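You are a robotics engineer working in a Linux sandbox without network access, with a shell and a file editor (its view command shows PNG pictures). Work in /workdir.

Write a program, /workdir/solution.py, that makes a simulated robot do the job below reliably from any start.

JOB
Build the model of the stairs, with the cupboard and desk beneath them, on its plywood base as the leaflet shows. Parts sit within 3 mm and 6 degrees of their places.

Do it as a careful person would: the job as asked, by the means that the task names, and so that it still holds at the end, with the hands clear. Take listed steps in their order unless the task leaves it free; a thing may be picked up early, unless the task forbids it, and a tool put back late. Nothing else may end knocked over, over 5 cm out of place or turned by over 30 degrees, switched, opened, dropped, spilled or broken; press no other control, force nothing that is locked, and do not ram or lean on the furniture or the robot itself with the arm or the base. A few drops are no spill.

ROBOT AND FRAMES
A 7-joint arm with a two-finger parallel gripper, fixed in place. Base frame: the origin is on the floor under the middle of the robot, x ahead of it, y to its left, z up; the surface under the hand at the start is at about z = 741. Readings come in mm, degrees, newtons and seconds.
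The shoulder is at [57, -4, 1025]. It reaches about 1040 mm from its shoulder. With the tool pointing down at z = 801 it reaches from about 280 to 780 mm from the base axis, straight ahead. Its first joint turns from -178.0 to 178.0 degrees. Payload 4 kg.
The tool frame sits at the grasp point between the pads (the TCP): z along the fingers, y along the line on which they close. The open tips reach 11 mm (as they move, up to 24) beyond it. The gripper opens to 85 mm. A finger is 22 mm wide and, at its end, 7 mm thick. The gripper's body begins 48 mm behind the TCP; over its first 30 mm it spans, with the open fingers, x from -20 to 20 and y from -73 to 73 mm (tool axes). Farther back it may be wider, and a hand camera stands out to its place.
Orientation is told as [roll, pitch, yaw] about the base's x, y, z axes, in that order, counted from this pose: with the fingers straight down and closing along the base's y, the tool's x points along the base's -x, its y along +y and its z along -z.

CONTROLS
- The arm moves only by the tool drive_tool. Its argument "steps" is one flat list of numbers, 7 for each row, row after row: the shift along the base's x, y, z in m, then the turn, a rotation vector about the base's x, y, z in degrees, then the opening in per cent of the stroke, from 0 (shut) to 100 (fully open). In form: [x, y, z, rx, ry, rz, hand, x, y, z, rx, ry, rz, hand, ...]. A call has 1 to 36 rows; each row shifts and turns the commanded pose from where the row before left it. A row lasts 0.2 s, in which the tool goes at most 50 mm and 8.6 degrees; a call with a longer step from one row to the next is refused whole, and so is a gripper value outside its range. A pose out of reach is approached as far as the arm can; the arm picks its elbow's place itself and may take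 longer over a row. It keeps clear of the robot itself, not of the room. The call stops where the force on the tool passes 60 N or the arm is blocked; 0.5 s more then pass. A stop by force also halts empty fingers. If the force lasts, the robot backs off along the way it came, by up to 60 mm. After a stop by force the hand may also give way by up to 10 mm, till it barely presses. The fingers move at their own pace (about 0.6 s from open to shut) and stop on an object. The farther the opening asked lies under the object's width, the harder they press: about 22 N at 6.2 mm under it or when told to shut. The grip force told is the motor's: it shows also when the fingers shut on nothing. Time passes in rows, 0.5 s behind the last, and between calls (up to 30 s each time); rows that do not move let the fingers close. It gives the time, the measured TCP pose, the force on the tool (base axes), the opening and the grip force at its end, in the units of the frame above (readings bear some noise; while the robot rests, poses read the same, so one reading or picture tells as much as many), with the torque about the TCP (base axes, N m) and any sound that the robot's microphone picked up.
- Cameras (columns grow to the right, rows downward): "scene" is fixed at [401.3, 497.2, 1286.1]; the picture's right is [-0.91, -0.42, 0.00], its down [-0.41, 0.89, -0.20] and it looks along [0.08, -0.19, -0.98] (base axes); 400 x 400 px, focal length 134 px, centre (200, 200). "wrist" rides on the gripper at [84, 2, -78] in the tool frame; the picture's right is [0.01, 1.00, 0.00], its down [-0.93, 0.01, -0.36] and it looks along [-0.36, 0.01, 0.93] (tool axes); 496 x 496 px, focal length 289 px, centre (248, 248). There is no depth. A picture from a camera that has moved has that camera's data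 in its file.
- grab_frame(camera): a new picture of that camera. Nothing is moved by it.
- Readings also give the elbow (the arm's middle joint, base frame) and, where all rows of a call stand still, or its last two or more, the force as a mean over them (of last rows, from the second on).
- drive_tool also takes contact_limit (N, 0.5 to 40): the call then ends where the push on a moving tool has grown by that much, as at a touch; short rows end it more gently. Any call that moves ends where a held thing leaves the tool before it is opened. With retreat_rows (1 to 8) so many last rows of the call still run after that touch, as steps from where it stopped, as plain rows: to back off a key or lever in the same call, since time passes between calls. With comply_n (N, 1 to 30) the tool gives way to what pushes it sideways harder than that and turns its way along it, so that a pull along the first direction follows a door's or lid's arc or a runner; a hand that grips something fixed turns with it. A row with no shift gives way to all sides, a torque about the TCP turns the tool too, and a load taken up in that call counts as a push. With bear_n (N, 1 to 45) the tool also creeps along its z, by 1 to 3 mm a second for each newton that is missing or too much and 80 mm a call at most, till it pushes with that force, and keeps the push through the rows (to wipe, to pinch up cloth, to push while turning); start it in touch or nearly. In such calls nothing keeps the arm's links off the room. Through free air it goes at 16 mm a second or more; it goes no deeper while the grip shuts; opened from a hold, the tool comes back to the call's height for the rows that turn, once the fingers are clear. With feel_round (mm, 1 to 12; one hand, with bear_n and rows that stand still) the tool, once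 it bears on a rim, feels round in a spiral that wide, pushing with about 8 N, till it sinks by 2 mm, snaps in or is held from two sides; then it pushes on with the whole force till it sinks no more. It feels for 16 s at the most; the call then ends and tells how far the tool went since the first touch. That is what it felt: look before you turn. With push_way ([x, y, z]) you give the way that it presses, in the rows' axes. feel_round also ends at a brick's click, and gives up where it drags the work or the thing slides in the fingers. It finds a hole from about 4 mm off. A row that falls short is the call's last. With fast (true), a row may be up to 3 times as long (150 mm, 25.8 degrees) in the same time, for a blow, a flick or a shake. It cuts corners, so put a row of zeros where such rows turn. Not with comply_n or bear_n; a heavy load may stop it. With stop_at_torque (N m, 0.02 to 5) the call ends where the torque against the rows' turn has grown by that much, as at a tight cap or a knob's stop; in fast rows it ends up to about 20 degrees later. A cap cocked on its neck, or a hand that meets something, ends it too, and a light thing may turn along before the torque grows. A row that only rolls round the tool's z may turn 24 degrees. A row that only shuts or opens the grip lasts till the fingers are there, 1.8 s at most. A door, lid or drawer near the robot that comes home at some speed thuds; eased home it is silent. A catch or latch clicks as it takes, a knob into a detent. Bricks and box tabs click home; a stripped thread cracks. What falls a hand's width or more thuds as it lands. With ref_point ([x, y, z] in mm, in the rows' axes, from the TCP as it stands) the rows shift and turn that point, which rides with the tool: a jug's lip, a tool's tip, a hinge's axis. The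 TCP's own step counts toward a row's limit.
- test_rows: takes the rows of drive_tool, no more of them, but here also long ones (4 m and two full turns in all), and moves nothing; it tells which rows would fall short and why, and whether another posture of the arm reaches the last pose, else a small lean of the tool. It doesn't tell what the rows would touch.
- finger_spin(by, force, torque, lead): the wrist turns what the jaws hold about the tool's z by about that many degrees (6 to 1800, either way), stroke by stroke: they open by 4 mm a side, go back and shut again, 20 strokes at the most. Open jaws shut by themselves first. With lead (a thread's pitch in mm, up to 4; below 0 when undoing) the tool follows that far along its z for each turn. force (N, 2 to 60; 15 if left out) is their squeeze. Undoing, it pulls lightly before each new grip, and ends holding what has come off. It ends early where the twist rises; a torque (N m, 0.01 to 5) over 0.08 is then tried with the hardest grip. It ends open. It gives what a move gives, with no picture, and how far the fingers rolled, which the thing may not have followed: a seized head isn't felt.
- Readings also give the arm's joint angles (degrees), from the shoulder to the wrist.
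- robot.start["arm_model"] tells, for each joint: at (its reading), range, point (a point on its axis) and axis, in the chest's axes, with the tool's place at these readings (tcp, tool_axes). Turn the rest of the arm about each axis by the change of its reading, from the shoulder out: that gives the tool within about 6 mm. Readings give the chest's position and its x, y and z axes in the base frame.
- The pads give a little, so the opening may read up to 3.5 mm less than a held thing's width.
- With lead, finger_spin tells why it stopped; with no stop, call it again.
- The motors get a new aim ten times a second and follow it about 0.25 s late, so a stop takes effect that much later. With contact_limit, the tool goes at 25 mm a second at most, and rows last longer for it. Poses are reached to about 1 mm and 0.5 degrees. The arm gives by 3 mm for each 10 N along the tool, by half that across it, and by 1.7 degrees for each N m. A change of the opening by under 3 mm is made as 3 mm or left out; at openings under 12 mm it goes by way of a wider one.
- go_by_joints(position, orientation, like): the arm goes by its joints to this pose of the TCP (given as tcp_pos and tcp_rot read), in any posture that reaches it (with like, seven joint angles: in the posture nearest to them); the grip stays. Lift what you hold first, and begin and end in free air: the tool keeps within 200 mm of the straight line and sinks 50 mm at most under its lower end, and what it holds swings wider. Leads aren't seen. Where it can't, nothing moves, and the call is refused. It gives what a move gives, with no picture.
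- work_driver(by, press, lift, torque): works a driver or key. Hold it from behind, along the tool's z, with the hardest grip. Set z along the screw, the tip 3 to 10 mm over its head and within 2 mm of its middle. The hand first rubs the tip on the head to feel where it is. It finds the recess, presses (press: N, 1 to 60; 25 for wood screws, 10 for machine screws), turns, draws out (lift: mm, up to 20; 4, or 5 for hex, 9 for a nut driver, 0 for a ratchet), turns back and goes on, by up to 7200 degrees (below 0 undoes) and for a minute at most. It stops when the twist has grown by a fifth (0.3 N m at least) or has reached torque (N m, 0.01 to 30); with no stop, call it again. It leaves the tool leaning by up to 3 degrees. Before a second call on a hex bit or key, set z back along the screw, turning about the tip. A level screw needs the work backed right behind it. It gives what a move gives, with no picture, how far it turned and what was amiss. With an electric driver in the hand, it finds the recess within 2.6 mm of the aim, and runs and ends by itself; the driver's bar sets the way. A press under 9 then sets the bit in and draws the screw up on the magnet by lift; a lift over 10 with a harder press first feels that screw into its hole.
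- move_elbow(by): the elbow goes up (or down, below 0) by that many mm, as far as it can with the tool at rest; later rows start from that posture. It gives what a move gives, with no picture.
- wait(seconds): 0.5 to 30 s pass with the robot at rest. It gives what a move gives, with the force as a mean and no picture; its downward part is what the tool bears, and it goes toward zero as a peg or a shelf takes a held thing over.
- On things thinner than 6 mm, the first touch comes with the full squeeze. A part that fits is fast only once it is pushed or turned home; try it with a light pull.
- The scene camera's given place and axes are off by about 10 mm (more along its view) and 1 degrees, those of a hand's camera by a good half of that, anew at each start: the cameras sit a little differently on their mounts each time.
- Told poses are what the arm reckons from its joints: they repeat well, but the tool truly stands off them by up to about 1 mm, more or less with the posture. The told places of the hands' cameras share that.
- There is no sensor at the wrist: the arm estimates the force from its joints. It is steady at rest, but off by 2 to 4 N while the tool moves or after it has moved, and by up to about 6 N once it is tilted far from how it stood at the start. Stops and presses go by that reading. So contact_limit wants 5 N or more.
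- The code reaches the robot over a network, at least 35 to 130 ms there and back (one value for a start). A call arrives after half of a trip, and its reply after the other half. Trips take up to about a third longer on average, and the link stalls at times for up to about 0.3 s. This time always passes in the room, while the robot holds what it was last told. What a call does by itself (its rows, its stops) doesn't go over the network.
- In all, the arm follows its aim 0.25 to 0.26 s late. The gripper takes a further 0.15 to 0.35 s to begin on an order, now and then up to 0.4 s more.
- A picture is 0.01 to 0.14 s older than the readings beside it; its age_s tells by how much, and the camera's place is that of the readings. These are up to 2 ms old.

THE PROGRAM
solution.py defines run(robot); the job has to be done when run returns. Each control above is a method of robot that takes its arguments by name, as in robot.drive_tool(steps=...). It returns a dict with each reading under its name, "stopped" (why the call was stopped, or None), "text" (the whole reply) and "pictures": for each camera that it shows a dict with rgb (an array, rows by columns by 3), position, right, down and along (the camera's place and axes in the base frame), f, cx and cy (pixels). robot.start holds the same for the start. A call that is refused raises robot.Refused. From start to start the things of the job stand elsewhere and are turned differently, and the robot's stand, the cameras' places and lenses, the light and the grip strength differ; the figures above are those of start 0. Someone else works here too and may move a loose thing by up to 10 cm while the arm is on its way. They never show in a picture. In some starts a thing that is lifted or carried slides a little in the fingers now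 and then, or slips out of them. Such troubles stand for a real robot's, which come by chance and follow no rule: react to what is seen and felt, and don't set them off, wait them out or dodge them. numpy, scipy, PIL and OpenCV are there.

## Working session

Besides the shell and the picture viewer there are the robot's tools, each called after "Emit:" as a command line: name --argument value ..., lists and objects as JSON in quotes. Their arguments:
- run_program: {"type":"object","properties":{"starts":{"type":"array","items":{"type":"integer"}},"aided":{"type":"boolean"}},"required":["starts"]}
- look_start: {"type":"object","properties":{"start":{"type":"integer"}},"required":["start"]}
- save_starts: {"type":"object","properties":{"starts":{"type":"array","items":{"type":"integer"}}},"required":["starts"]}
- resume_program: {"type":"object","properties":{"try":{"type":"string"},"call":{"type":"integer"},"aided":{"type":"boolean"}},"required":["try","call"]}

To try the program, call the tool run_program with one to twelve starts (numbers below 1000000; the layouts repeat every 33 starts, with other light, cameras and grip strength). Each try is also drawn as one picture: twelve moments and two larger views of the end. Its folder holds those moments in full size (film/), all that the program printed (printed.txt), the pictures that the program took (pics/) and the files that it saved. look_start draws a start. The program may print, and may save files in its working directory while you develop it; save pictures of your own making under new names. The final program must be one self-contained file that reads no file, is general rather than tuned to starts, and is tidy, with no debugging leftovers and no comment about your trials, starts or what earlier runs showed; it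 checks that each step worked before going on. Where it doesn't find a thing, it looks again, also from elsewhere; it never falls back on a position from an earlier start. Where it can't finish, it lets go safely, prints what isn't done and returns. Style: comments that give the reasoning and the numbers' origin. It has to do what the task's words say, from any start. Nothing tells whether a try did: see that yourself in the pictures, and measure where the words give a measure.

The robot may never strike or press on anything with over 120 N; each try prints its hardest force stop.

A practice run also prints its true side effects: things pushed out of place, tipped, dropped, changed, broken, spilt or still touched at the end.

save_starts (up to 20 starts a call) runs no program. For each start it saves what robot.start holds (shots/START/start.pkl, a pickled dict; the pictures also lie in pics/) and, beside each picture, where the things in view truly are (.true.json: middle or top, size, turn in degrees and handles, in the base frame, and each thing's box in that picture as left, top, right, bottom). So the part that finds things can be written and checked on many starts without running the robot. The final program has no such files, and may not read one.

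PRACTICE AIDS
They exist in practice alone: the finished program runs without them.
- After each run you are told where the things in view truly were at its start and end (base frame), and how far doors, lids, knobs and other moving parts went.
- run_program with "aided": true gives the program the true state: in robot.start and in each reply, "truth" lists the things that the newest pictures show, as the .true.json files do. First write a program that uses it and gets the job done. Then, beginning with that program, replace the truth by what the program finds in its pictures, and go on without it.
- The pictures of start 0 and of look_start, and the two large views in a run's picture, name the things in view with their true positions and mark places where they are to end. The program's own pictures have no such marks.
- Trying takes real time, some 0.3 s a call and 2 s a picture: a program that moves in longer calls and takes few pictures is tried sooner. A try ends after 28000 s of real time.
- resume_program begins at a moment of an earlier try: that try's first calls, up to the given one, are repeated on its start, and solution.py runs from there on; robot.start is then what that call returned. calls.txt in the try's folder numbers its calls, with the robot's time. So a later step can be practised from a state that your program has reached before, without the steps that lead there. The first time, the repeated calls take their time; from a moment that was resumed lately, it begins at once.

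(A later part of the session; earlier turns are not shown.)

```bash
cd /workdir; cat src/40_search.py src/50_arm.py
```

```text
# ----------------------------------------------------------------------------
# Finding: the pictures are laid on level planes. A thing's edges and colours
# agree between the views on the planes at their own heights.
# ----------------------------------------------------------------------------

class Survey:
    """A patch of the table (ranges of x and y in `frame`) as several views show it."""

    CELL, LEVEL_STEP = 2.0, 3.0

    def __init__(self, views, frame, xs, ys):
        self.views, self.frame = views, frame
        self.x, self.y = np.meshgrid(np.arange(*xs, self.CELL), np.arange(*ys, self.CELL))

    @functools.lru_cache(14)       # a plane takes 4 MB
    def level(self, k):
        """Edge direction (as cosine and sine of twice its angle) and the COLOURS on plane number k."""
        points = apply(self.frame, np.stack([self.x, self.y, np.full_like(self.x, k * self.LEVEL_STEP)], -1))
        total, count = np.zeros((6,) + self.x.shape, np.float32), np.full(self.x.shape, 0.05, np.float32)
        for view in self.views:
            uv = view.project(points)
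            weight = sample(view.free, uv, cv2.INTER_NEAREST) * unit(view.eye - points)[..., 2].clip(0) ** 4
            flat = cv2.GaussianBlur(sample(view.rgb, uv).astype(np.float32), (0, 0), 0.7)
            gx, gy = (cv2.Sobel(flat, cv2.CV_32F, dx, 1 - dx, scale=1 / 8) for dx in (1, 0))
            xx, yy, xy = ((a * b) @ np.ones(3, np.float32) for a, b in ((gx, gx), (gy, gy), (gx, gy)))
            total[:2] += weight * np.array([yy - xx, -2 * xy]) / (xx + yy + 12.0 ** 2)
            total[2:] += weight * sample(view.colours, uv).transpose(2, 0, 1) / 255
            count += weight
        return total / count

    def add_shifted(self, score, layer, weight, point):
        dx, dy = np.round(point[:2] / self.CELL).astype(int)
        h, w = score.shape
        if abs(dx) < w and abs(dy) < h:
            score[max(-dy, 0):h - max(dy, 0), max(-dx, 0):w - max(dx, 0)] += \
                np.float32(weight) * layer[max(dy, 0):h + min(dy, 0), max(dx, 0):w + min(dx, 0)]

    def candidates(self, shape, rest, span, keep):
        """The likeliest poses of a shape that lies as in `rest`, turned by up to `span` about the vertical."""
        points, tangents = shape.outline(apply(inv(rest), 1e4 * EZ))
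        points, tangents = apply(rest, points), tangents @ rest[:3, :3].T
        level = np.round(points[:, 2] / self.LEVEL_STEP).astype(int)
        flat = abs(tangents[:, 2]) < 0.6
        levels = [k for k, _ in collections.Counter(level[flat]).most_common(6)]
        chosen = np.flatnonzero(flat & np.isin(level, levels))
        chosen = chosen[np.linspace(0, len(chosen) - 1, min(len(chosen), 48)).astype(int)]
        faces = apply(rest, shape.skin)
        face_level = np.round(faces[:, 2] / self.LEVEL_STEP).astype(int)
        upward = shape.skin_normals @ rest[2, :3] > 0.4
        tinted = np.flatnonzero(upward & np.isin(face_level, levels) | (not shape.flat_sided))
        tinted = tinted[np.linspace(0, len(tinted) - 1, min(len(tinted), 16)).astype(int)]

        best, best_yaw = np.full(self.x.shape, -9, np.float32), np.zeros(self.x.shape)
        step = np.clip(np.degrees(1.5 * self.CELL / norm(points[:, :2]).max()), 1.5, 6)
        for yaw in np.arange(-span / 2, span / 2 + 1e-6, step):
            R, score = turn(yaw * EZ), np.zeros_like(best)
            for i in chosen:
                twice = 2 * np.radians(bearing(tangents[i]) + yaw)
                for layer, share in zip(self.level(level[i]), (np.cos(twice), np.sin(twice))):
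                    self.add_shifted(score, layer, share / len(chosen), apply(R, points[i]))
            for i in tinted:
                layer = self.level(face_level[i])[2 + shape.skin_colours[i]]
                self.add_shifted(score, layer, 0.5 / len(tinted), apply(R, faces[i]))
            best_yaw[score > best] = yaw
            best = np.maximum(best, score)
        peaks = np.flatnonzero(best == cv2.dilate(best, np.ones((9, 9), np.uint8)))
        return [self.frame @ shift(self.x.flat[i], self.y.flat[i]) @ turn(best_yaw.flat[i] * EZ) @ rest
                for i in peaks[np.argsort(-best.flat[peaks])[:keep]]]


class Sketch:
    """The straight edges that several views show over the mat, located in space. They find a thing at any tilt.

    Edges that lie on one of the known (shape, pose) things, such as their grain, are left out.
    """

    def __init__(self, views, top, things):
        self.views, self.top = views, top
        self.directions = {view: self.edge_directions(view) for view in views}
        found = [self.locate(view, ends) for view in views for ends in self.segments(view)]
        self.edges = []
        for _, ends, view in sorted(filter(None, found), key=lambda edge: -edge[0]):
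            new = all(min(norm(ends - other).max(), norm(ends - other[::-1]).max()) > 9 for other, _ in self.edges)
            if new and all(shape.distance(apply(inv(T), along_line(*ends, 8))).max() > 1 for shape, T in things):
                self.edges.append((ends, view))

    @staticmethod
    def edge_directions(view):
        """Cosine and sine of twice the edges' angle, spread over a few pixels."""
        gx, gy = view.gradient
        xx, yy, xy = ((a * b).sum(2) for a, b in ((gx, gx), (gy, gy), (gx, gy)))
        weight = view.free / (xx + yy + 9.0 ** 2)
        return cv2.GaussianBlur(np.dstack([(yy - xx) * weight, -2 * xy * weight]), (0, 0), 1.1)

    @staticmethod
    def segments(view):
        """The longest straight edges in a picture that are not blotted out. Red sets the kit off the mat best."""
        lines = cv2.createLineSegmentDetector().detect(view.rgb[..., 0].copy())[0]
        lines = [] if lines is None else sorted(lines.reshape(-1, 2, 2), key=lambda ends: -norm(ends[1] - ends[0]))
        return [ends for ends in lines if norm(ends[1] - ends[0]) > 12 and
                sample(view.free, along_line(*ends, 2)[None], cv2.INTER_NEAREST).mean() > 0.6][:50]

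    def agreement(self, view, uv, along):
        """How well the picture's edges at the pixels uv run along the given directions, -1 to 1."""
        cosine, sine = np.moveaxis(sample(self.directions[view], uv), -1, 0)
        x, y = np.moveaxis(along, -1, 0)
        return (cosine * (x * x - y * y) + sine * 2 * x * y) / (x * x + y * y + 1e-9)

    def nearest_views(self, point):
        seeing = [view for view in self.views if view.project(point).min() > 0 and view.project(point).max() < len(view.rgb)]
        return sorted(seeing, key=lambda view: norm(view.eye - point))[:5]

    def locate(self, view, ends):
        """Slide a segment's ends along their rays till the other views agree: (merit, ends, view), or None."""
        rays = np.c_[(ends - view.middle) / view.f, np.ones(2)]
        tracks = []
        for ray in rays:
            points = apply(view.camera, ray / np.arange(1 / 600, 1 / 90, 5e-5)[:, None])      # steps of some 2 pixels
            local = apply(inv(self.top), points)
            tracks.append(points[((local > (MAT_X[0], MAT_Y[0] + 8, -2)) & (local < (MAT_X[1], MAT_Y[1], 240))).all(1)])
        if not all(map(len, tracks)):
            return None
        others = [other for other in self.nearest_views(tracks[0][:30].mean(0)) if other is not view]
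        score, share = np.zeros((len(tracks[0]), len(tracks[1]))), np.linspace(0.05, 0.95, 8, dtype=np.float32)[:, None]
        for other in others:
            a, b = (other.project(track).astype(np.float32) for track in tracks)
            along = (b - a[:, None])[:, :, None]
            uv = a[:, None, None] + share * along
            score += self.agreement(other, uv, along).mean(2) / (len(others) + 0.5)
        i, j = np.unravel_index(score.argmax(), score.shape)
        found = np.array([tracks[0][i], tracks[1][j]])
        return score[i, j] * norm(ends[1] - ends[0]) ** 0.3, found, view

    def scores(self, shape, poses, views, count):
        """A quick score for many poses, from about `count` edge points and the colour."""
        p, t, n1, n2 = np.random.default_rng(0).permutation(shape.wire)[:count].astype(np.float32).transpose(1, 0, 2)
        skin = np.arange(0, len(shape.skin), max(4 * len(shape.skin) // count, 1))
        total, weights, tint = 0.0, count / 10, 0.0
        for view in views:
            M = (inv(view.camera) @ poses).astype(np.float32)
            R, origin = M[:, :3, :3].transpose(0, 2, 1), M[:, None, :3, 3]
            uv = view.pixels(p @ R + origin)
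            weight = edge_shows(unit(-origin @ M[:, :3, :3] - p), n1, n2)
            total += (weight * self.agreement(view, uv, view.pixels((p + t) @ R + origin) - uv)).sum(1)
            weights += weight.sum(1)
            colours = sample(view.colours, view.pixels(shape.skin[skin] @ R + origin))
            tint += colours[:, range(len(skin)), shape.skin_colours[skin]].mean(1)
        return total / weights + 0.25 * tint / 255 / len(views)

    def candidates(self, shape, keep):
        """Poses that lay one of the shape's edges on a located one, and are rolled about it to fit the views best."""
        found, count = [], 32 if shape.flat_sided else 100
        for ends, view in self.edges[:60]:
            length, poses = norm(ends[1] - ends[0]), []
            onto = pose(ends[0]) @ turn(turn_onto(EZ + 1e-3 * EX, ends[1] - ends[0]))
            for a, b in (line[::way] for line in shape.lines for way in (1, -1)):
                spare = norm(b - a) - length
                if -9 < spare < 1.5 * length:
                    upright = turn(turn_onto(b - a + 1e-3, EZ)) @ pose(-a)
                    steps = int(norm(apply(upright, shape.corners)[:, :2]).max() * 1.6) + 1
                    rolls = np.tile(np.eye(4), (steps, 1, 1))
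                    rolls[:, :3, :3] = Rotation.from_euler("z", np.arange(steps)[:, None] * 2 * np.pi / steps).as_matrix()
                    slides = np.linspace(0, spare, 12 if not shape.flat_sided else 2) if spare > 3 else [spare / 2]
                    poses += [onto @ rolls @ (shift(z=-slide) @ upright) for slide in slides]
            if poses:
                poses = np.vstack(poses)
                heights = inv(self.top)[2] @ poses
                poses = poses[(heights[:, :3] @ shape.corners.T).min(1) + heights[:, 3] > -6]
            if len(poses):
                poses = poses[np.argsort(-self.scores(shape, poses, [view], count))[:300]]
                scores = self.scores(shape, poses, self.nearest_views(ends.mean(0)) or [view], 4 * count)
                found += [(scores[k], poses[k]) for k in np.argsort(-scores)[:3]]
        return distinct(shape, found, keep)


def distinct(shape, scored, keep):
    """Of (score, pose) pairs, the best poses that do not fill much the same space."""
    kept = []
    for _, T in sorted(scored, key=lambda s: -s[0]):
        if len(kept) < keep and all(shape.distance(apply(inv(U) @ T, shape.corners)).max() > 3 for U in kept):
            kept.append(T)
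    return kept


def colour_match(shape, T, views, blockers=(), enough=1.0):
    """The share of a shape's visible faces that shows its colour, against the share that is `enough`; 1 at most.

    It is lowered where most of the shape is hidden, for then anything fits.
    """
    total, count, shown = 0.0, 1.0, []
    for view in views:
        eye = apply(inv(T), view.eye)
        facing = (unit(eye - shape.skin) * shape.skin_normals).sum(1)
        front = np.flatnonzero(facing > 0.2)
        if len(front):
            points = apply(T, shape.skin[front])
            weight, colours = facing[front] * view.shows(points, blockers), sample(view.colours, view.project(points))
            total += weight @ colours[range(len(front)), shape.skin_colours[front]] / 255
            count += weight.sum()
            shown.append(weight.sum() / facing[front].sum())
    return min(total / count / enough, 1.0) * ramp(np.mean(sorted(shown)[-2:] or 0), 0, 0.5)


# ----------------------------------------------------------------------------
# The arm. Its lengths and joint ranges are those of robot.start["arm_model"].
# ----------------------------------------------------------------------------

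SHOULDER = np.array([60.0, 0.0, 1025.0])
UPPER_ARM, FOREARM, HAND = 421.0, 314.4, 309.5
LONGEST, SHORTEST = 716.0, 275.0       # shoulder to wrist, with the elbow well off both its stops
STROKE = 85.0
FINGERS_DOWN = turn(180 * EX)


def hand_axes(heading, lean=0.0):
    """Fingers down and the camera's side towards `heading`; then leant over to that side."""
    return turn(heading * EZ) @ turn(lean * EY) @ FINGERS_DOWN


def wrist_of(T):
    return apply(T, -HAND * EZ) - SHOULDER


def posture(T):
    """The joint angles, and the elbow's place, that give a pose with the elbow straight up."""
    wrist = wrist_of(T)
    d = np.clip(norm(wrist), UPPER_ARM - FOREARM + 1, UPPER_ARM + FOREARM - 1)
    at_shoulder, at_wrist = (np.degrees(np.arccos((a * a + d * d - b * b) / (2 * a * d)))
                             for a, b in ((UPPER_ARM, FOREARM), (FOREARM, UPPER_ARM)))
    j1, j2, j4 = bearing(wrist), angle_between(wrist, EZ) - at_shoulder, at_shoulder + at_wrist
    upper = turn(j1 * EZ) @ turn(j2 * EY)
    M = inv(upper @ turn(j4 * EY)) @ T
    joints = [j1, j2, 0.0, j4, -bearing(M[:2, 2]), angle_between(M[:3, 2], EZ), bearing(M[2, :2])]
    return joints, SHOULDER + UPPER_ARM * upper[:3, 2]


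def slack(T):
    """How far a pose lies inside the arm's reach, in mm or degrees; below 0 it is outside."""
    wrist = wrist_of(T)
    reach = min(LONGEST - norm(wrist), norm(wrist) - SHORTEST, norm(wrist[:2]) - 170)
    if reach < 0:
        return reach
    j5, j6, j7 = posture(T)[0][4:]
    return min(reach, 150 - abs(j5), 113 - j6, j6 - 15, 172 - abs(j7))


def within_reach(T):
    """The pose, drawn in or pushed out at its height till the wrist can be there."""
    wrist = wrist_of(T)
    near, far = (np.sqrt(max(d ** 2 - wrist[2] ** 2, 170 ** 2)) for d in (SHORTEST, LONGEST))
    return shift(*(unit(wrist[:2]) * np.clip(norm(wrist[:2]), near, far) - wrist[:2])) @ T


def blend(A, B, share):
    return pose(A[:3, 3] + share * (B - A)[:3, 3], (turn(share * turn_between(A, B)) @ A)[:3, :3])


def straight(A, B, step):
    """Poses from A to B that are `step` mm apart; a degree counts as 5 mm."""
    n = int(max(norm((B - A)[:3, 3]), 5 * norm(turn_between(A, B))) / step) + 1
    return [blend(A, B, (k + 1) / n) for k in range(n)]


def swing(A, B, step):
    """Like straight, but round the shoulder, and never turning the hand through its last joint's stop."""
    def split(T):
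        out = T[:3, 3] - SHOULDER
        radial = turn(-bearing(out) * EZ) @ T
        tilt = turn_onto(-EZ, radial[:3, 2])
        j7 = posture(T)[0][6]
        return np.r_[norm(out[:2]), out[2], bearing(out), j7 + wrap(bearing((turn(-tilt) @ radial)[:2, 0]) - j7), tilt]

    def join(q):
        return pose(SHOULDER) @ turn(q[2] * EZ) @ shift(q[0], 0, q[1]) @ turn(q[4:]) @ hand_axes(q[3])
    a, b = split(A), split(B)
    d = b - a
    length = max(norm([d[0], d[1], np.radians(d[2]) * max(a[0], b[0])]), 5 * (abs(d[2] + d[3]) + norm(d[4:])))
    n = int(length / step) + 1
    return [within_reach(join(a + d * (k + 1) / n)) for k in range(n)]


class Arm:
    """The robot's controls. Rows are steps from the commanded pose, which is tracked here as `aim`."""

    def __init__(self, robot):
        self.robot, self.mount, self.strength, self.blocked = robot, np.eye(4), None, False
        self.note(robot.start)
        self.aim, self.grip = self.tool, min(self.opening, STROKE)
        self.camera = inv(self.tool) @ View(self.picture("wrist")).told

    def note(self, reply):
        turned = Rotation.from_euler("xyz", reply["tcp_rot"], degrees=True).as_matrix()
        self.tool = pose(reply["tcp_pos"], turned @ np.diag([-1.0, 1.0, -1.0]))
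        self.opening, self.force = reply["opening"], np.array(reply["force"])
        self.finger_force = reply["finger_force"]
        self.joints, self.elbow, self.stopped = reply["joint angles"], np.array(reply["elbow"]), reply["stopped"]

    def picture(self, camera):
        return self.robot.grab_frame(camera=camera)["pictures"][camera]

    def view(self):
        view = View(self.picture("wrist"), self.mount, opening=self.opening)
        self.tool = view.tool = view.told @ inv(self.camera)    # the camera's axes are told with more digits
        return view

    def drive(self, path, **options):
        """Go through the poses, a row each where the limits allow. False if the arm was stopped on the way."""
        rows = []
        for goal in path:
            for T in straight(self.aim, goal, 42):
                rows.append([*(T - self.aim)[:3, 3] / 1000, *turn_between(self.aim, T), 100 * self.grip / STROKE])
                self.aim = T
        for first in range(0, len(rows), 36):
            self.note(self.robot.drive_tool(steps=np.ravel(rows[first:first + 36]).tolist(), **options))
            if self.stopped:
                self.aim = self.tool
                return False
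        return True

    def glide(self, path):
        """Drive through free air and come to rest.

        There the tool lands within some tenths of a millimetre of its aim, which keeps the tracking true.
        """
        arrived = self.drive(path + path[-1:])
        lost = norm((self.tool - self.aim)[:3, 3]) > 2.5 or norm(turn_between(self.aim, self.tool)) > 1.2
        self.blocked = lost and norm(self.force) > 12          # more than the force reading is ever off by
        if not self.blocked:
            self.aim = blend(self.aim, self.tool, 1.0 if lost else 0.3)
        return arrived and not lost

    def unfold(self):
        """Go high over the bench and into the posture that the reach tests reckon with.

        The arm may start in another, and its wrist may turn over when the hand has been in line with the forearm.
        """
        self.glide(swing(self.aim, shift(z=max(SHOULDER[2] + 70 - self.aim[2, 3], 0)) @ self.aim, 40))
        azimuth = bearing(self.tool[:3, 3] - SHOULDER)
        for height, radius, aside in itertools.product((70, 150), (400, 480), (0, -30, 30, -60, 60)):
            T = pose(SHOULDER) @ turn((azimuth + aside) * EZ) @ shift(radius, 0, height) @ hand_axes(0)
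            with contextlib.suppress(self.robot.Refused):
                self.note(self.robot.go_by_joints(position=T[:3, 3].tolist(), like=list(map(float, posture(T)[0])),
                                                  orientation=[0.0, 0.0, float(wrap(azimuth + aside + 180))]))
                self.aim = self.tool
                return

        self.grip = float(np.clip(opening, 0, STROKE))
        self.drive([self.aim] * 3)

    def try_strength(self):
        """The motor's full force shows when the fingers shut on nothing."""
        self.set_grip(0)
        self.drive([self.aim])
        self.strength = self.finger_force

    def pinch(self, width):
        """Close on a part with about 28 N: from a harder grip it would shoot away if it slipped.

        The force grows from nothing at 2 mm under the width to the full strength at 6.2 mm.
        """
        self.set_grip(width - 2 - 4.2 * min(28 / self.strength, 1.5))
        self.drive([self.aim])
```

```bash
cd /workdir; cat src/60_bench.py
```

```text
# ----------------------------------------------------------------------------
# Moving among the things on the bench.
# ----------------------------------------------------------------------------

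class Trouble(Exception):
    """A step did not work as planned."""


class Replan(Trouble):
    """A part lies otherwise than was thought, and its pose has been put right."""


class Stuck(Trouble):
    """There is no plan for a step."""


class Room:
    """Clearance tests against (shape, pose) obstacles and the bench top, whose pose is `top`."""

    ENOUGH = 20.0

    def __init__(self, obstacles, top):
        self.obstacles, self.level = obstacles, inv(top)[2]
        corners = [apply(T, shape.corners) for shape, T in obstacles]
        self.low = np.array([c.min(0) for c in corners]) - self.ENOUGH
        self.high = np.array([c.max(0) for c in corners]) + self.ENOUGH

    def height(self, points):
        return (points @ self.level[:3]).min() + self.level[3]

    def gap(self, points):
        least = self.ENOUGH
        for k in np.flatnonzero(((self.low < points.max(0)) & (self.high > points.min(0))).all(1)):
            shape, T = self.obstacles[k]
            local = apply(inv(T), points)
            local = local[((local > shape.low - least) & (local < shape.high + least)).all(1)]
            if len(local):
                least = min(least, shape.distance(local).min())
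        return least

    def arm_gap(self, T):
        """For the hand's body and the forearm. Their sizes are less sure, so 4 mm are taken off."""
        joints, elbow = posture(T)
        axis = along_line(wrist_of(T) + SHOULDER, elbow, 25)
        points = np.vstack([apply(T, HAND_BODY), apply(T @ turn(joints[6] * EZ), WRIST_LINK)]
                           + [axis + 52 * side for side in (EX, -EX, EY, -EY, EZ, -EZ)])
        return min(self.gap(points), self.height(points)) - 4

    def hand_gap(self, T, cloud):
        """For the whole arm, with `cloud` for the fingers and what they hold."""
        points = apply(T, cloud)
        return min(self.gap(points), self.height(points), self.arm_gap(T))


class Mover:
    """Knows where things are and takes the hand from place to place without touching them."""

    def __init__(self, robot, parts):
        self.arm, self.parts = Arm(robot), parts
        self.base = self.leaflet = None
        self.held = self.in_hand = None      # the part between the fingers and its pose in the tool frame
        self.gripped = None                  # that pose as it was gripped, or after its last slide
        self.taken = None                    # where that part was taken from, and with what opening
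        self.handled = None                  # the part that the hand last went for
        self.tries = collections.Counter()   # how often each grip has been tried on the part in work
        self.misses = 0                      # how often the fingers have failed to close on it
        self.unknown = []                    # space that has not been looked at yet

    @property
    def top(self):
        return self.base @ shift(z=-BASE_THICK)

    def off_mat(self, T):
        """How far a place lies outside the part of the mat where things are safe to leave."""
        place = apply(inv(self.top), T[:3, 3])[:2]
        return norm(place - place.clip((MAT_X[0] + 40, MAT_Y[0] + 30), (MAT_X[1] - 40, MAT_Y[1] - 100)))

    def things(self, but=()):
        """The base, the leaflet and the parts at rest, as (shape, pose)."""
        found = [(BASE, self.base), (LEAFLET, self.leaflet)]
        found += [(p.shape, p.pose) for p in self.parts if p is not self.held and p not in but]
        return [(shape, T) for shape, T in found if T is not None]

    def blockers(self, but=()):
        """All that may hide something from the hand's camera just now."""
        held = [] if self.held is None or self.held in but else [(self.held.shape, self.arm.tool @ self.in_hand)]
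        return self.things(but) + held + [(rack, self.base) for rack in RACKS]

    def room(self, but=()):
        fixed = [(shape, self.base) for shape in RACKS + SURROUNDINGS + self.unknown]
        return Room(self.things(but) + fixed, self.top)

    def load(self):
        fingers = finger_cloud(round(self.arm.opening))
        return fingers if self.held is None else np.vstack([fingers, apply(self.in_hand, self.held.shape.cloud)])

    def passage(self, start, goal):
        """A test for the stretches of a way from start to goal.

        They have to leave 12 mm all round. Straight over an end, a narrow one may be as narrow as that end is.
        """
        room, cloud, least = self.room(), self.load(), min(slack(start), slack(goal), 0) - 3
        ends = np.array([start[:2, 3], goal[:2, 3]])
        gaps = np.minimum([room.hand_gap(T, cloud) - 1.5 for T in (start, goal)], 5)

        def margin(T):
            off = norm(ends - T[:2, 3])
            return min(12, *np.maximum(gaps + off / 8, np.minimum(gaps + 0.6 * off, 7)))

        def free(A, B, narrow=True):
            return all(slack(T) > least and room.hand_gap(T, cloud) > (margin(T) if narrow else 12)
                       for T in swing(A, B, 10 if narrow else 14)[::-1])
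        return free

    def route(self, goal, detours=False):
        """Up, across and down, as low as the room allows. None if there is no such way."""
        start, heights = self.arm.aim, self.top[2, 3] + np.arange(0, 480, 15)
        free = self.passage(start, goal)
        for height in heights[heights > min(start[2, 3], goal[2, 3]) - 15]:
            A, B = (within_reach(shift(z=max(height - T[2, 3], 0)) @ T) for T in (start, goal))
            if free(A, B, narrow=False):
                if free(start, A) and free(goal, B):
                    return [start, A, B, goal]
                break

        # Far out, the hand cannot rise much before it has come in. Grow ways from both ends till they meet.
        ways, line, random = ([[start]], [[goal]]), [start] + swing(start, goal, 40), np.random.default_rng(0)
        for _ in range(500 if detours else 0):
            near = line[int(np.clip(random.uniform(-0.6, 1.6), 0, 1) * (len(line) - 1))]
            C = within_reach(shift(*random.normal(0, 60, 2), abs(random.normal(0, 130))) @ near)
            if free(C, C, narrow=False):
                for tree in ways:
                    nearest = sorted(tree, key=lambda way: norm((way[-1] - C)[:3, 3]) + 60 * len(way))[:4]
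                    tree += itertools.islice((way + [C] for way in nearest if free(way[-1], C)), 1)
                if all(tree[-1][-1] is C for tree in ways):
                    return ways[0][-1] + ways[1][-1][-2::-1]
        return None

    def fall_risk(self, T):
        """How much harm it would do if the held part fell from the hand at pose T; 1 is a fall of no height."""
        shape, local = self.held.shape, inv(self.top) @ T @ self.in_hand
        place, fall = apply(local, shape.centre), apply(local, shape.corners)[:, 2].min()
        scatter = fall / 2 + (10 if shape.flat_sided else 60)
        to_model = norm(np.maximum(abs(place[:2]) - BASE.high[:2], 0))
        to_back = norm(np.maximum([abs(place[0]) - BASE.high[0], STRING_Y - place[1]], 0))      # behind the wall string
        to_reach = 740 - norm((apply(self.top, place) - SHOULDER)[:2])
        distances = np.array([to_model, to_back, to_reach, place[1] - MAT_Y[0]])
        return 1 + fall / 30 + ramp(distances - scatter, np.array([30, 30, 50, 60]), -40) @ (6, 12, 10, 40)

    def low_route(self, start, goal):
        """The way on a grid along which a fall of the held part would do least harm (A* search), or None."""
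        line, way = [start] + swing(start, goal, 10), (goal - start)[:3, 3] * (1, 1, 0)
        n, free = int(norm(way) / 40) + 1, self.passage(start, goal)
        grid = np.array([way / n, 35 * unit(np.cross(EZ, way)), 20 * EZ])
        steps = [(i, j, 0) for i in (-1, 0, 1) for j in (-1, 0, 1) if i or j] + [(0, 0, 1), (0, 0, -1)]

        @functools.cache
        def at(cell):
            T = pose(start[:3, 3] + cell @ grid, line[round(np.clip(cell[0] / n, 0, 1) * (len(line) - 1))][:3, :3])
            return T, self.fall_risk(T)

        def harm(path):
            return sum(norm((B - A)[:3, 3]) * np.mean([self.fall_risk(T) for T in [A] + swing(A, B, 30)])
                       for A, B in zip(path, path[1:]))

        def straightened(path):
            k = next(k for k in range(len(path) - 1, 0, -1) if k == 1 or
                     harm([path[0], path[k]]) < 1.05 * harm(path[:k + 1]) and free(path[0], path[k]))
            return [path[0]] + (straightened(path[k:]) if k < len(path) - 1 else path[k:])
        queue, done = [(0.0, 0.0, [(0, 0, 0)])], set()
        while queue:
            _, cost, cells = heapq.heappop(queue)
            cell, (T, risk) = cells[-1], at(cells[-1])
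            if cell in done or len(cells) > 1 and not free(at(cells[-2])[0], T):
                continue
            if cell[:2] == (n, 0) and abs(T[2, 3] - goal[2, 3] - 10) <= 10 and free(T, goal):
                return straightened([at(c)[0] for c in cells] + [goal])
            done.add(cell)
            for step in steps:
                i, j, k = near = tuple(np.add(cell, step))
                if -3 < i < n + 3 and abs(j) < 8 and k < 16 and near not in done:
                    total = cost + norm(step @ grid) * (risk + at(near)[1]) / 2
                    heapq.heappush(queue, (total + 6 * norm((at(near)[0] - goal)[:3, 3]), total, cells + [near]))
        return None

    def rise(self):
        """Take the empty hand up over the height of any loose part: straight up, unless something overhangs it."""
        arm, room, cloud = self.arm, self.room([self.handled]), self.load()
        lift = max(self.top[2, 3] + 210 - arm.aim[2, 3], 0)
        ways = [swing(arm.aim, pose(lift * way) @ arm.aim, 25) for way in (EZ, -arm.aim[:3, 2], *circle(0, 0, 1, 0.6, 8))]
        arm.glide(max(ways, key=lambda way: min(2, *(room.hand_gap(T, cloud) for T in way))))

    def travel(self, goal, corners=None):
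        arm = self.arm
        if self.room().hand_gap(goal, self.load()) < 0:
            raise Trouble("there is no room for the hand where it has to go")
        for _ in range(3):
            corners = corners or self.held and self.low_route(arm.aim, goal) or self.route(goal, detours=True)
            if self.held: note(" way", *[np.round(apply(inv(self.base) @ T @ self.in_hand, self.held.shape.centre)).astype(int) for T in corners or []])
            if corners is None:
                raise Trouble("there is no free way for the arm")
            path = [arm.aim]
            for A, B in zip(corners, corners[1:]):
                if not np.allclose(A, B):
                    leg = swing(A, B, 40 if self.held is None else 30)
                    path += leg + leg[-1:]        # a still row, or the lagging arm would cut the corner
            arrived = arm.glide(path[1:] or [goal])
            stopped = str(arm.stopped)
            if arm.blocked or "force" in stopped or "blocked" in stopped and "robot" not in stopped:
                passed = np.argmin([len(straight(T, arm.aim, 1)) for T in path])
                arm.glide(path[passed::-1])       # the way back is known to be free, and unhooks what has caught
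                self.check_hold()
                if self.held is None or "force" in stopped:
                    raise Trouble("the hand met something on its way")
            self.check_hold()
            self.raise_elbow()
            if arrived:
                return
            note(" NOT ARRIVED", ps(inv(goal) @ arm.tool), arm.force, np.round(arm.joints))
            if self.held is None:
                self.rise()
                arm.unfold()
            else:                     # the part may have turned in the fingers and caught on something
                goal = goal @ self.in_hand
                self.lift_clear()
                goal = goal @ inv(self.in_hand)
            corners = None
        raise Trouble("the arm does not get to its place")

    def check_hold(self):
        arm, part = self.arm, self.held
        if part is not None and (arm.opening < arm.grip + 1.5 or "left the tool" in str(arm.stopped)):
            part.pose, self.held = arm.tool @ self.in_hand, None
            raise Trouble(f"the {part.kind.name} slipped out of the fingers")

    def least_support(self, part):
        """How much of its outline has to show for a part to count as seen. After each failure less: it may just be faint."""
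        return part.kind.clear * max(0.66 - 0.06 * self.tries.total(), 0.33)

    def measure_held(self):
        """See how the part sits in the hand. The pads fix it across their faces, but it may slide down and turn."""
        self.check_hold()
        view, shape, blockers = self.arm.view(), self.held.shape, self.blockers([self.held])
        pads = view.tool @ shift(z=tip_reach(view.opening) - 10)
        before, down = inv(pads) @ view.tool @ self.gripped, unit(-pads[2, :3] * (1, 0, 1))

        def slid(found):
            slide = inv(pads) @ found.pose @ inv(before)
            return norm(slide[:3, 3]) + norm(turn_between(np.eye(4), slide))

        def tried(slide, start):
            return fit(shape, pads @ slide @ inv(pads) @ start, [view], [0.5, 0.4, 0.6, 0.5, 0.8, 0.4], pads, blockers,
                       (4, 2.5, 1.5, 1.5))
        drops, asides = [pose(d * down) for d in range(0, 16, 3)], [pose(d * np.cross(EY, down)) for d in range(-6, 7, 3)]
        turns, cants = [turn(a * EY) for a in range(-12, 13, 3)], [turn(a * EX) for a in range(-12, 13, 3)]
        found = tried(np.eye(4), pads @ before)
        rounds = [[A @ B for A in shifts for B in twists if not np.allclose(A, B)] for shifts, twists in
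                  ((drops, turns), (asides, turns[2:-2]), ([inv(drops[1])] + drops[:2], cants))]
        if self.held.kind is RAILS:       # it is seen edge on, so a shift and a turn together can look like neither
            rounds = [drops + turns]
        for slides in rounds:
            # Edges behind the part bear out many a pose by chance, so a slide has to be seen clearly.
            found = max([found] + [tried(slide, found.pose) for slide in slides],
                        key=lambda f: f.support - 0.03 * np.sqrt(slid(f)))
        note(" held", view.id, found.support, int(found.count), ps(inv(pads) @ found.pose @ inv(before)), view.opening, against(view, self.held, found.pose))
        mark(view, self.held.shape, found.pose)
        if found.support < 0.85 * self.least_support(self.held):
            raise Trouble(f"the {self.held.kind.name} has turned in the fingers")
        self.in_hand = inv(view.tool) @ found.pose
        if slid(found) > 2:
            self.gripped = self.in_hand
        return view

    def lift_clear(self):
        """A part that has slid or turned in the fingers may still be in its rack. Lift it till it is seen to be free."""
        arm, room = self.arm, self.room()
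        for _ in range(4):
            self.measure_held()
            points = apply(arm.tool @ self.in_hand, self.held.shape.cloud)
            if min(room.gap(points), room.height(points)) > min(4, room.gap(points + 30 * EZ) - 1):
                break
            note(" HIGHER", room.gap(points), room.height(points))
            arm.glide(straight(arm.aim, shift(z=12) @ arm.aim, 6))

    def raise_elbow(self):
        """The elbow swings aside near a joint's stop and stays there; the reach tests want it up."""
        arm = self.arm
        sunk = posture(arm.tool)[1][2] - arm.elbow[2]
        if sunk > 25 and slack(arm.tool) > 20:
            with contextlib.suppress(arm.robot.Refused):
                arm.note(arm.robot.move_elbow(by=float(sunk)))

    def look_at(self, point, distance, heading, slant=21.0, target=None):
        """A picture of a point, from as near to the wanted viewpoint as reach and room allow.

        The camera stands on the `heading` side and looks down `slant` off the vertical (21 with the fingers
        straight down). Viewpoints from which the `target` part is hidden are passed over.
        """
        if self.arm.joints[5] < 0 or abs(self.arm.joints[4]) > 110:      # the wrist has turned over, or is about to
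            self.rise()
            self.arm.unfold()
        room, cloud = self.room(), np.vstack([self.load(), finger_cloud(STROKE)])
        blockers, camera = self.things([target]), self.arm.camera @ self.arm.mount
        sights = np.array([point]) if target is None else apply(target.pose, target.shape.skin[::5])
        choices = itertools.product(range(-180, 180, 20), (0, -10, -21, -35, -50, 12), (0, 30, 70, 120, 190))
        cost = {c: abs(c[0]) / 40 + abs(c[1]) / 12 + c[2] / 40 for c in choices}
        best = (np.inf, None)
        for choice in sorted(cost, key=cost.get):
            if cost[choice] >= best[0]:
                break
            T = hand_axes(heading + choice[0], slant + choice[1] - 21)
            T = pose(point - apply(T @ camera, (distance + choice[2]) * EZ)) @ T
            if slack(T) > 2 and abs(posture(T)[0][4]) < 100 and room.hand_gap(T, cloud) > 13:
                hidden = np.mean(~in_sight(sights, (T @ camera)[:3, 3], blockers))
                if cost[choice] + 8 * hidden < best[0]:
                    corners = self.route(T)
                    best = (cost[choice] + 8 * hidden, corners) if corners else best
        if best[1] is None:
            raise Trouble("the camera cannot be brought there")
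        self.travel(best[1][-1], best[1])
        if self.arm.grip < STROKE:        # open fingers hide least
            self.arm.set_grip(STROKE)
        return self.arm.view()
```

```bash
cd /workdir; cat src/70_finder.py
```

```text
# ----------------------------------------------------------------------------
# Getting to know the bench: the base, the camera's mount, the leaflet, the parts.
# ----------------------------------------------------------------------------

BENCH_Z = 741.0        # as told, give or take a centimetre

# Till they have been found, parts as high as a string may stand anywhere round the base, and the leaflet behind it.
UNSEEN = [Shape("white", [solid], spacing=100.0) for solid in (
    fitting(-360, 90, 380, 680, 170), fitting(350, 90, 360, 680, 115), fitting(0, -170, 340, 160, 115),
    Solid([(x, y, z - BASE_THICK) for x in (-380, 380) for y, z in ((70, 0), (220, 270), (430, 270), (430, 0))]))]


class Finder(Mover):

    def heading(self, angle):
        """A bearing in the model frame as a bearing in the robot's."""
        return bearing(self.base[:2, 0]) + angle

    def find_base(self):
        """With the hand's camera, from high above. The fixed camera tells where to look first."""
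        guesses = [base_in(View(self.arm.picture("scene")))[1]]
        guesses += [turn(azimuth * EZ) @ shift(580, 0, BENCH_Z) @ turn(-90 * EZ) for azimuth in range(80, -60, -25)]
        self.arm.unfold()
        for self.base in guesses:
            spot = self.base[:3, 3]
            score, self.base = base_in(self.look_at(spot, 420, bearing(spot - SHOULDER), 5))
            note("base", score, ps(self.base))
            if score > 0.62:
                return
        raise Trouble("the plywood base cannot be found")

    def refit_base(self, views, freedom, mount_freedom, reaches=(6, 4, 2.5, 1.5, 1.5)):
        found = fit(BASE, self.base, views, freedom, pose(self.base[:3, 3]), self.things()[1:], reaches, mount_freedom)
        self.base, self.arm.mount[:] = found.pose, self.arm.mount @ found.mount
        return found

    def calibrate(self):
        """The camera sits some 5 mm off its told place. Views of the base from all sides show by how much."""
        arm = self.arm
        views = [self.look_at(self.base[:3, 3], 310, self.heading(90))]
        self.refit_base(views, [8, 8, 8, 1e-4, 1e-4, 2], 1e-4, (10, 6, 4, 2.5, 1.5))
        for x, distance, angle, slant in ((0, 310, 220, 21), (-30, 290, 170, 5), (0, 300, -40, 21), (40, 240, 10, 40),
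                                          (-50, 215, 0, 21), (60, 215, 90, 21), (55, 215, 180, 21)):
            views.append(self.look_at(apply(self.base, x * EX), distance, self.heading(angle), slant))
            self.refit_base(views, [5, 5, 5, 1e-4, 1e-4, 1], [5, 5, 5, 0.7, 0.7, 0.7], (14, 10, 6, 4, 2.5, 1.5))

        # Pictures tell the camera's height over the base, but only a touch tells the fingers'.
        arm.try_strength()
        arm.set_grip(13)
        above = self.base @ shift(45, -10, tip_reach(arm.grip) + 14) @ hand_axes(180)
        self.travel(above)
        if arm.drive(straight(above, shift(z=-24) @ above, 1.5), contact_limit=6):
            raise Trouble("the base is not where it seems to be")
        error = shift(z=apply(inv(self.base) @ arm.tool, tip_reach(arm.opening) * EZ)[2])
        arm.glide([above])
        told = above @ arm.camera
        self.base, arm.mount[:] = error @ self.base, inv(told) @ error @ told @ arm.mount
        found = self.refit_base(views, [2, 2, 1e-4, 1e-4, 1e-4, 0.5], [2, 2, 2, 0.3, 0.3, 0.3])
        note("calibrated", arm.strength, found.support, error[2, 3], ps(self.base), ps(arm.mount))

    def overview(self):
        """Pictures of the whole mat from above, and closer ones from the side of the slender posts in their rack."""
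        spots = [(x, -130) for x in (0, -220, -420)] + [(x, 110) for x in (-420, -220, 0, 200, 380)]
        spots = apply(self.top, [(x, y, 0) for x, y in spots + [(380, -130), (200, -130)]])
        posts = apply(self.base, POST_RACK.centre + [(-60, 0, 50), (60, 0, 50)])
        return ([self.look_at(spot, 340, bearing(spot - SHOULDER), 8) for spot in spots]
                + [self.look_at(spot, 210, self.heading(90), 35) for spot in posts])

    def find_leaflet(self, views):
        """The hand has to keep off the leaflet. Its lower corners are bright inside and dark outside."""
        rim = [(x, 0, 0, 1) for x in range(-195, 196, 39)] + [(210 * s, h, -s, 0) for s in (-1, 1) for h in (15, 35, 55)]
        x, h, dx, dh = np.transpose(rim)
        sheet = shift(z=5.4) @ turn(60 * EX)
        inside, outside = (apply(sheet, np.c_[x + step * dx, h + step * dh, 0 * x]) for step in (6, -6))
        places = np.array(list(itertools.product(range(-200, 200, 5), range(70, 300, 4), [0])))
        scored = []
        for yaw in np.arange(-30, 30.1, 1.5):
            points = apply(self.top, apply(turn(yaw * EZ), np.array([inside, outside]))[:, None] + places[:, None])
            score = np.zeros(len(places))
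            for view in views:
                uv = view.project(points)
                (a, a_free), (b, b_free) = ([sample(image, p) for image in (view.rgb[..., 1], view.free)] for p in uv)
                score += (np.log((a + 9.0) / (b + 9.0)).clip(-0.7, 0.7) * (a_free & b_free)).sum(1)
            scored.append((score.max(), self.top @ shift(*places[score.argmax()]) @ turn(yaw * EZ)))
        start = max(scored, key=lambda s: s[0])[1]
        found = fit(LEAFLET, start, views, [5, 5, 0.5, 0.3, 0.3, 2], pose(start[:3, 3]))
        note("leaflet", found.support, ps(inv(self.top) @ found.pose))
        self.leaflet = found.pose

    def blot_known(self, views):
        """The leaflet's drawings look like parts, and the handrail's rounded corners like a tread's edge."""
        for view in views:
            view.unblot()
            view.blot_edges(self.blockers())
            for shape, T in self.things():
                if shape in (LEAFLET, RAIL):
                    view.blot_out(shape, T)

    def may_rest(self, shape, T, margin):
        """Whether a shape would touch something that can bear it, give or take the margin, and have the room."""
        bearers = Room([thing for thing in self.blockers() if thing[0] is not LEAFLET], self.top)
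        points = apply(T, shape.cloud)
        height, off_bench = bearers.height(points), apply(inv(self.top) @ T, shape.centre)[1] < MAT_Y[0] - 10
        if off_bench or height < -margin or min(height, bearers.gap(points)) > margin or overlaps(shape, T, self.things()):
            return False
        # What cuts through a board is not freed by a small shift. An upright part may stand in a slot or a hole.
        boards = Room([thing for thing in bearers.obstacles if thing[0].flat_sided], self.top)
        return T[2, 2] > 0.9 or any(boards.gap(points + 0.7 * margin * unit(np.array(way))) > -0.7
                                    for way in itertools.product((0, 1, -1), repeat=3))

    def matches(self, survey, shape, rests, keep):
        """(score, pose) for the places where a shape may lie as in one of the rests, the best first."""
        blockers, scored = self.blockers(), []
        for rest in rests:
            upright_post = not shape.flat_sided and rest[2, 2] > 0.9
            for T in survey.candidates(shape, rest, 0 if upright_post else 360, keep):
                if self.may_rest(shape, T, 12):
                    near = best_views(survey.views, shape, T, blockers)
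                    scored += [rate(shape, T, near, blockers, tilted) for tilted in (False, True)]
        return sorted(scored, key=lambda s: -s[0])

    def find_parts(self, views):
        """Give poses to as many parts as the views show."""
        # Parts with more features go first, so that a plainer shape is not laid on them.
        survey = Survey(views, self.top, MAT_X, MAT_Y)
        for kind in (OPEN_STRINGS, WALL_STRINGS, CUPBOARDS, WELLS, RAILS, NEWELS, BALUSTERS, TREADS, LIDS, LEGS):
            self.blot_known(views)
            wanted = [p for p in self.parts if p.kind is kind]
            for score, T in self.matches(survey, kind.shape, kind.rests, len(wanted) + 6):
                if self.may_rest(kind.shape, T, 6):
                    note("found" if wanted else "   next", kind.name, score, ps(inv(self.top) @ T))
                    if not wanted or score < min(0.45, 0.6 * kind.clear):
                        break
                    wanted.pop(0).pose = kind.nearest_twin(T, self.top @ kind.rests[0])

    def hunt(self, part, views, xs, ys):
        """The score and the pose of the best match for a part that may lie on any face, anywhere, or be propped up."""
        kind, shape, place = part.kind, part.shape, self.base @ part.place
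        survey, blockers, best = Survey(views, self.top, xs, ys), self.blockers(), (0.0, None)
        self.blot_known(views)

        def lying(heights):
            return [shift(z=height) @ face for face in kind.faces for height in heights]

        def rounds():
            """By its edges, or at its place; level on the mat, a rack or the base; level on the model."""
            starts = Sketch(views, self.top, blockers).candidates(shape, 16)
            scored = [rate(shape, T, best_views(views, shape, T, blockers), blockers, True) for T in starts]
            yield distinct(shape, [s for s in scored if self.may_rest(shape, s[1], 8)], 3) + [place]
            yield distinct(shape, self.matches(survey, shape, kind.rests + lying((0, 9, 18)), 3), 4)
            model = Survey(views, self.top, *np.transpose([BASE.low - 60, BASE.high + 60])[:2])
            yield distinct(shape, self.matches(model, shape, lying(range(30, 180, 13)), 2), 3)
        for starts in rounds():
            for start in starts:
                score, T = polish(shape, start, best_views(views, shape, start, blockers), blockers)
                if score > best[0] and (norm((T - place)[:3, 3]) < 9 or self.may_rest(shape, T, 4)):
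                    best = score, T
            note(" stage", best[0])
            if best[0] > 0.82 * kind.clear:
                break
        note(" hunt", [view.id for view in views], best[0], best[1] is not None and ps(inv(self.top) @ best[1]))
        if best[1] is not None:
            for view in views: mark(view, shape, best[1])
        return best

    def look_round(self, spot, distance):
        return [self.look_at(spot, distance, bearing(spot - SHOULDER) + side, 25) for side in (-80, 0, 80)]

    def look_model_over(self):
        """Pictures of the model from its open sides."""
        return [self.look_at(apply(self.base, (x, -20, z)), 270, self.heading(angle), slant) for x, z, angle, slant in
                ((-50, 70, -140, 50), (40, 50, -100, 65), (60, 50, -30, 65), (50, 170, -60, 45))]

    def refresh(self, views, xs, ys):
        """A part that falls or is pushed may shift its loose neighbours. Follow those that the views show."""
        for part in [p for p in self.parts if p.pose is not None and not p.fitted]:
            was, part.pose = part.pose, None
            self.blot_known(views)
            if sum(view.shows(apply(was, part.shape.skin), self.blockers()).mean() for view in views) > 1.5:
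                score, T = rate(part.shape, was, views, self.blockers(), True)
                if score < 0.6 * part.kind.clear:
                    score, T = self.hunt(part, views, xs, ys)
                if score > 0.75 * part.kind.clear and norm(apply(T - was, part.shape.centre)) > 2:
                    note("refreshed", part.kind.name, score, ps(inv(self.top) @ was), ps(inv(self.top) @ T))
                    was = part.kind.nearest_twin(T, was)
            part.pose = was

    def find_again(self, part):
        """Look round the place where a part was last, and failing that everywhere. A close look has to confirm it."""
        def patch(spot, half):
            return [(middle - half, middle + half) for middle in apply(inv(self.top), spot)[:2]]
        self.rise()
        last, part.pose, part.fitted, views, best = part.pose, None, False, [], (0.0, None)
        for nearby in (True, False, False)[last is None:]:
            if nearby:
                spot = apply(self.top, apply(inv(self.top) @ last, part.shape.centre) * (1, 1, 0))
                views, area = self.look_round(spot, 320), patch(spot, 220)
                self.refresh(views, *area)
            elif len(views) < 10:
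                views, area = views + self.look_model_over() + self.overview(), (MAT_X, MAT_Y)
            score, T = self.hunt(part, views, *area)
            if score > 0.3:
                spot = apply(T, part.shape.centre)
                views += self.look_round(spot, 150 + part.shape.radius)
                best = max(best, self.hunt(part, views[-3:], *patch(spot, part.shape.radius + 30)), key=lambda s: s[0])
            if best[0] > 0.75 * part.kind.clear:
                break
        if best[0] < 0.62 * part.kind.clear:
            raise Stuck(f"the {part.kind.name} cannot be found")
        part.pose = part.kind.nearest_twin(best[1], self.top if last is None else last)


def base_in(view):
    """The score and the pose of the best match for the whole base in one picture. Its open side faces the robot."""
    survey = Survey([view], shift(z=BENCH_Z), (0, 850), (-600, 800))
    starts = [T @ turn(half * EZ) for T in survey.candidates(BASE, shift(z=BASE_THICK), 360, 5) for half in (0, 180)]
    fits = [fit(BASE, T @ shift(x, 0, z), [view], [9, 9, 10, 1e-4, 1e-4, 3], reaches=(4, 3, 2, 1.5, 1.5))
            for T in starts if apply(inv(T), SHOULDER)[1] < 0 for x in (-8, 0, 8) for z in (-15, 0, 15)]
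    scores = [f.support * colour_match(BASE, f.pose, [view], enough=0.4) * view.shows(apply(f.pose, BASE.skin)).mean()
              for f in fits]
    return max(scores), fits[np.argmax(scores)].pose


def rate(shape, T, views, blockers, tilted):
    """Fit a shape and score it by its edges and its colour. A free tilt flatters the fit, so it costs a little."""
    tilt = 5 if tilted else 0.2
    found = fit(shape, T, views, [3, 3, 3, tilt, tilt, 4], None, blockers, (4, 3, 2, 1.5, 1.5))
    colour = colour_match(shape, found.pose, views, blockers, 0.6)
    return found.support * colour * ramp(found.count, 0, 60) - 0.03 * tilted, found.pose


def polish(shape, T, views, blockers):
    """Like rate, from a rough start: turn, tip and shift the shape for as long as that betters its score."""
    best, gain = rate(shape, T, views, blockers, True), 1.0
    while gain > 0.01:
        score, T = best
        centre = apply(T, shape.centre)
        moves = [(turn(yaw * EZ, centre), False) for yaw in (0, 180)]
        moves += [(turn(roll * T[:3, :3] @ shape.long_axis, centre), True) for roll in range(30, 360, 30) if shape.flat_sided]
        moves += [(turn(angle * axis, centre), True) for angle in (12, 28) for axis in circle(0, 0, 0, 1, 6)]
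        moves += [(pose(step * axis), True) for step in (-7, 7) for axis in T[:3, :3].T]
        best = max([best] + [rate(shape, M @ T, views, blockers, tilted) for M, tilted in moves], key=lambda s: s[0])
        gain = best[0] - score
    return best


def overlaps(shape, T, things):
    """Whether a shape would reach into one of the things, or lie under it."""
    points = apply(T, shape.skin[::2])
    inside = np.any([other.distance(apply(inv(U), points)) < -0.7 for other, U in things], 0)
    same = any(norm(apply(U, other.centre) - apply(T, shape.centre)) < 12 for other, U in things)
    return same or inside.mean() > 0.12 or in_sight(points, points[0] + 1e3 * EZ, things).mean() < 0.3


def best_views(views, shape, T, blockers):
    """The four views that show most of a shape, the best last."""
    points = apply(T, shape.skin[::4])
    return sorted(views, key=lambda view: view.shows(points, blockers).mean() / norm(view.eye - points.mean(0)))[-4:]
```

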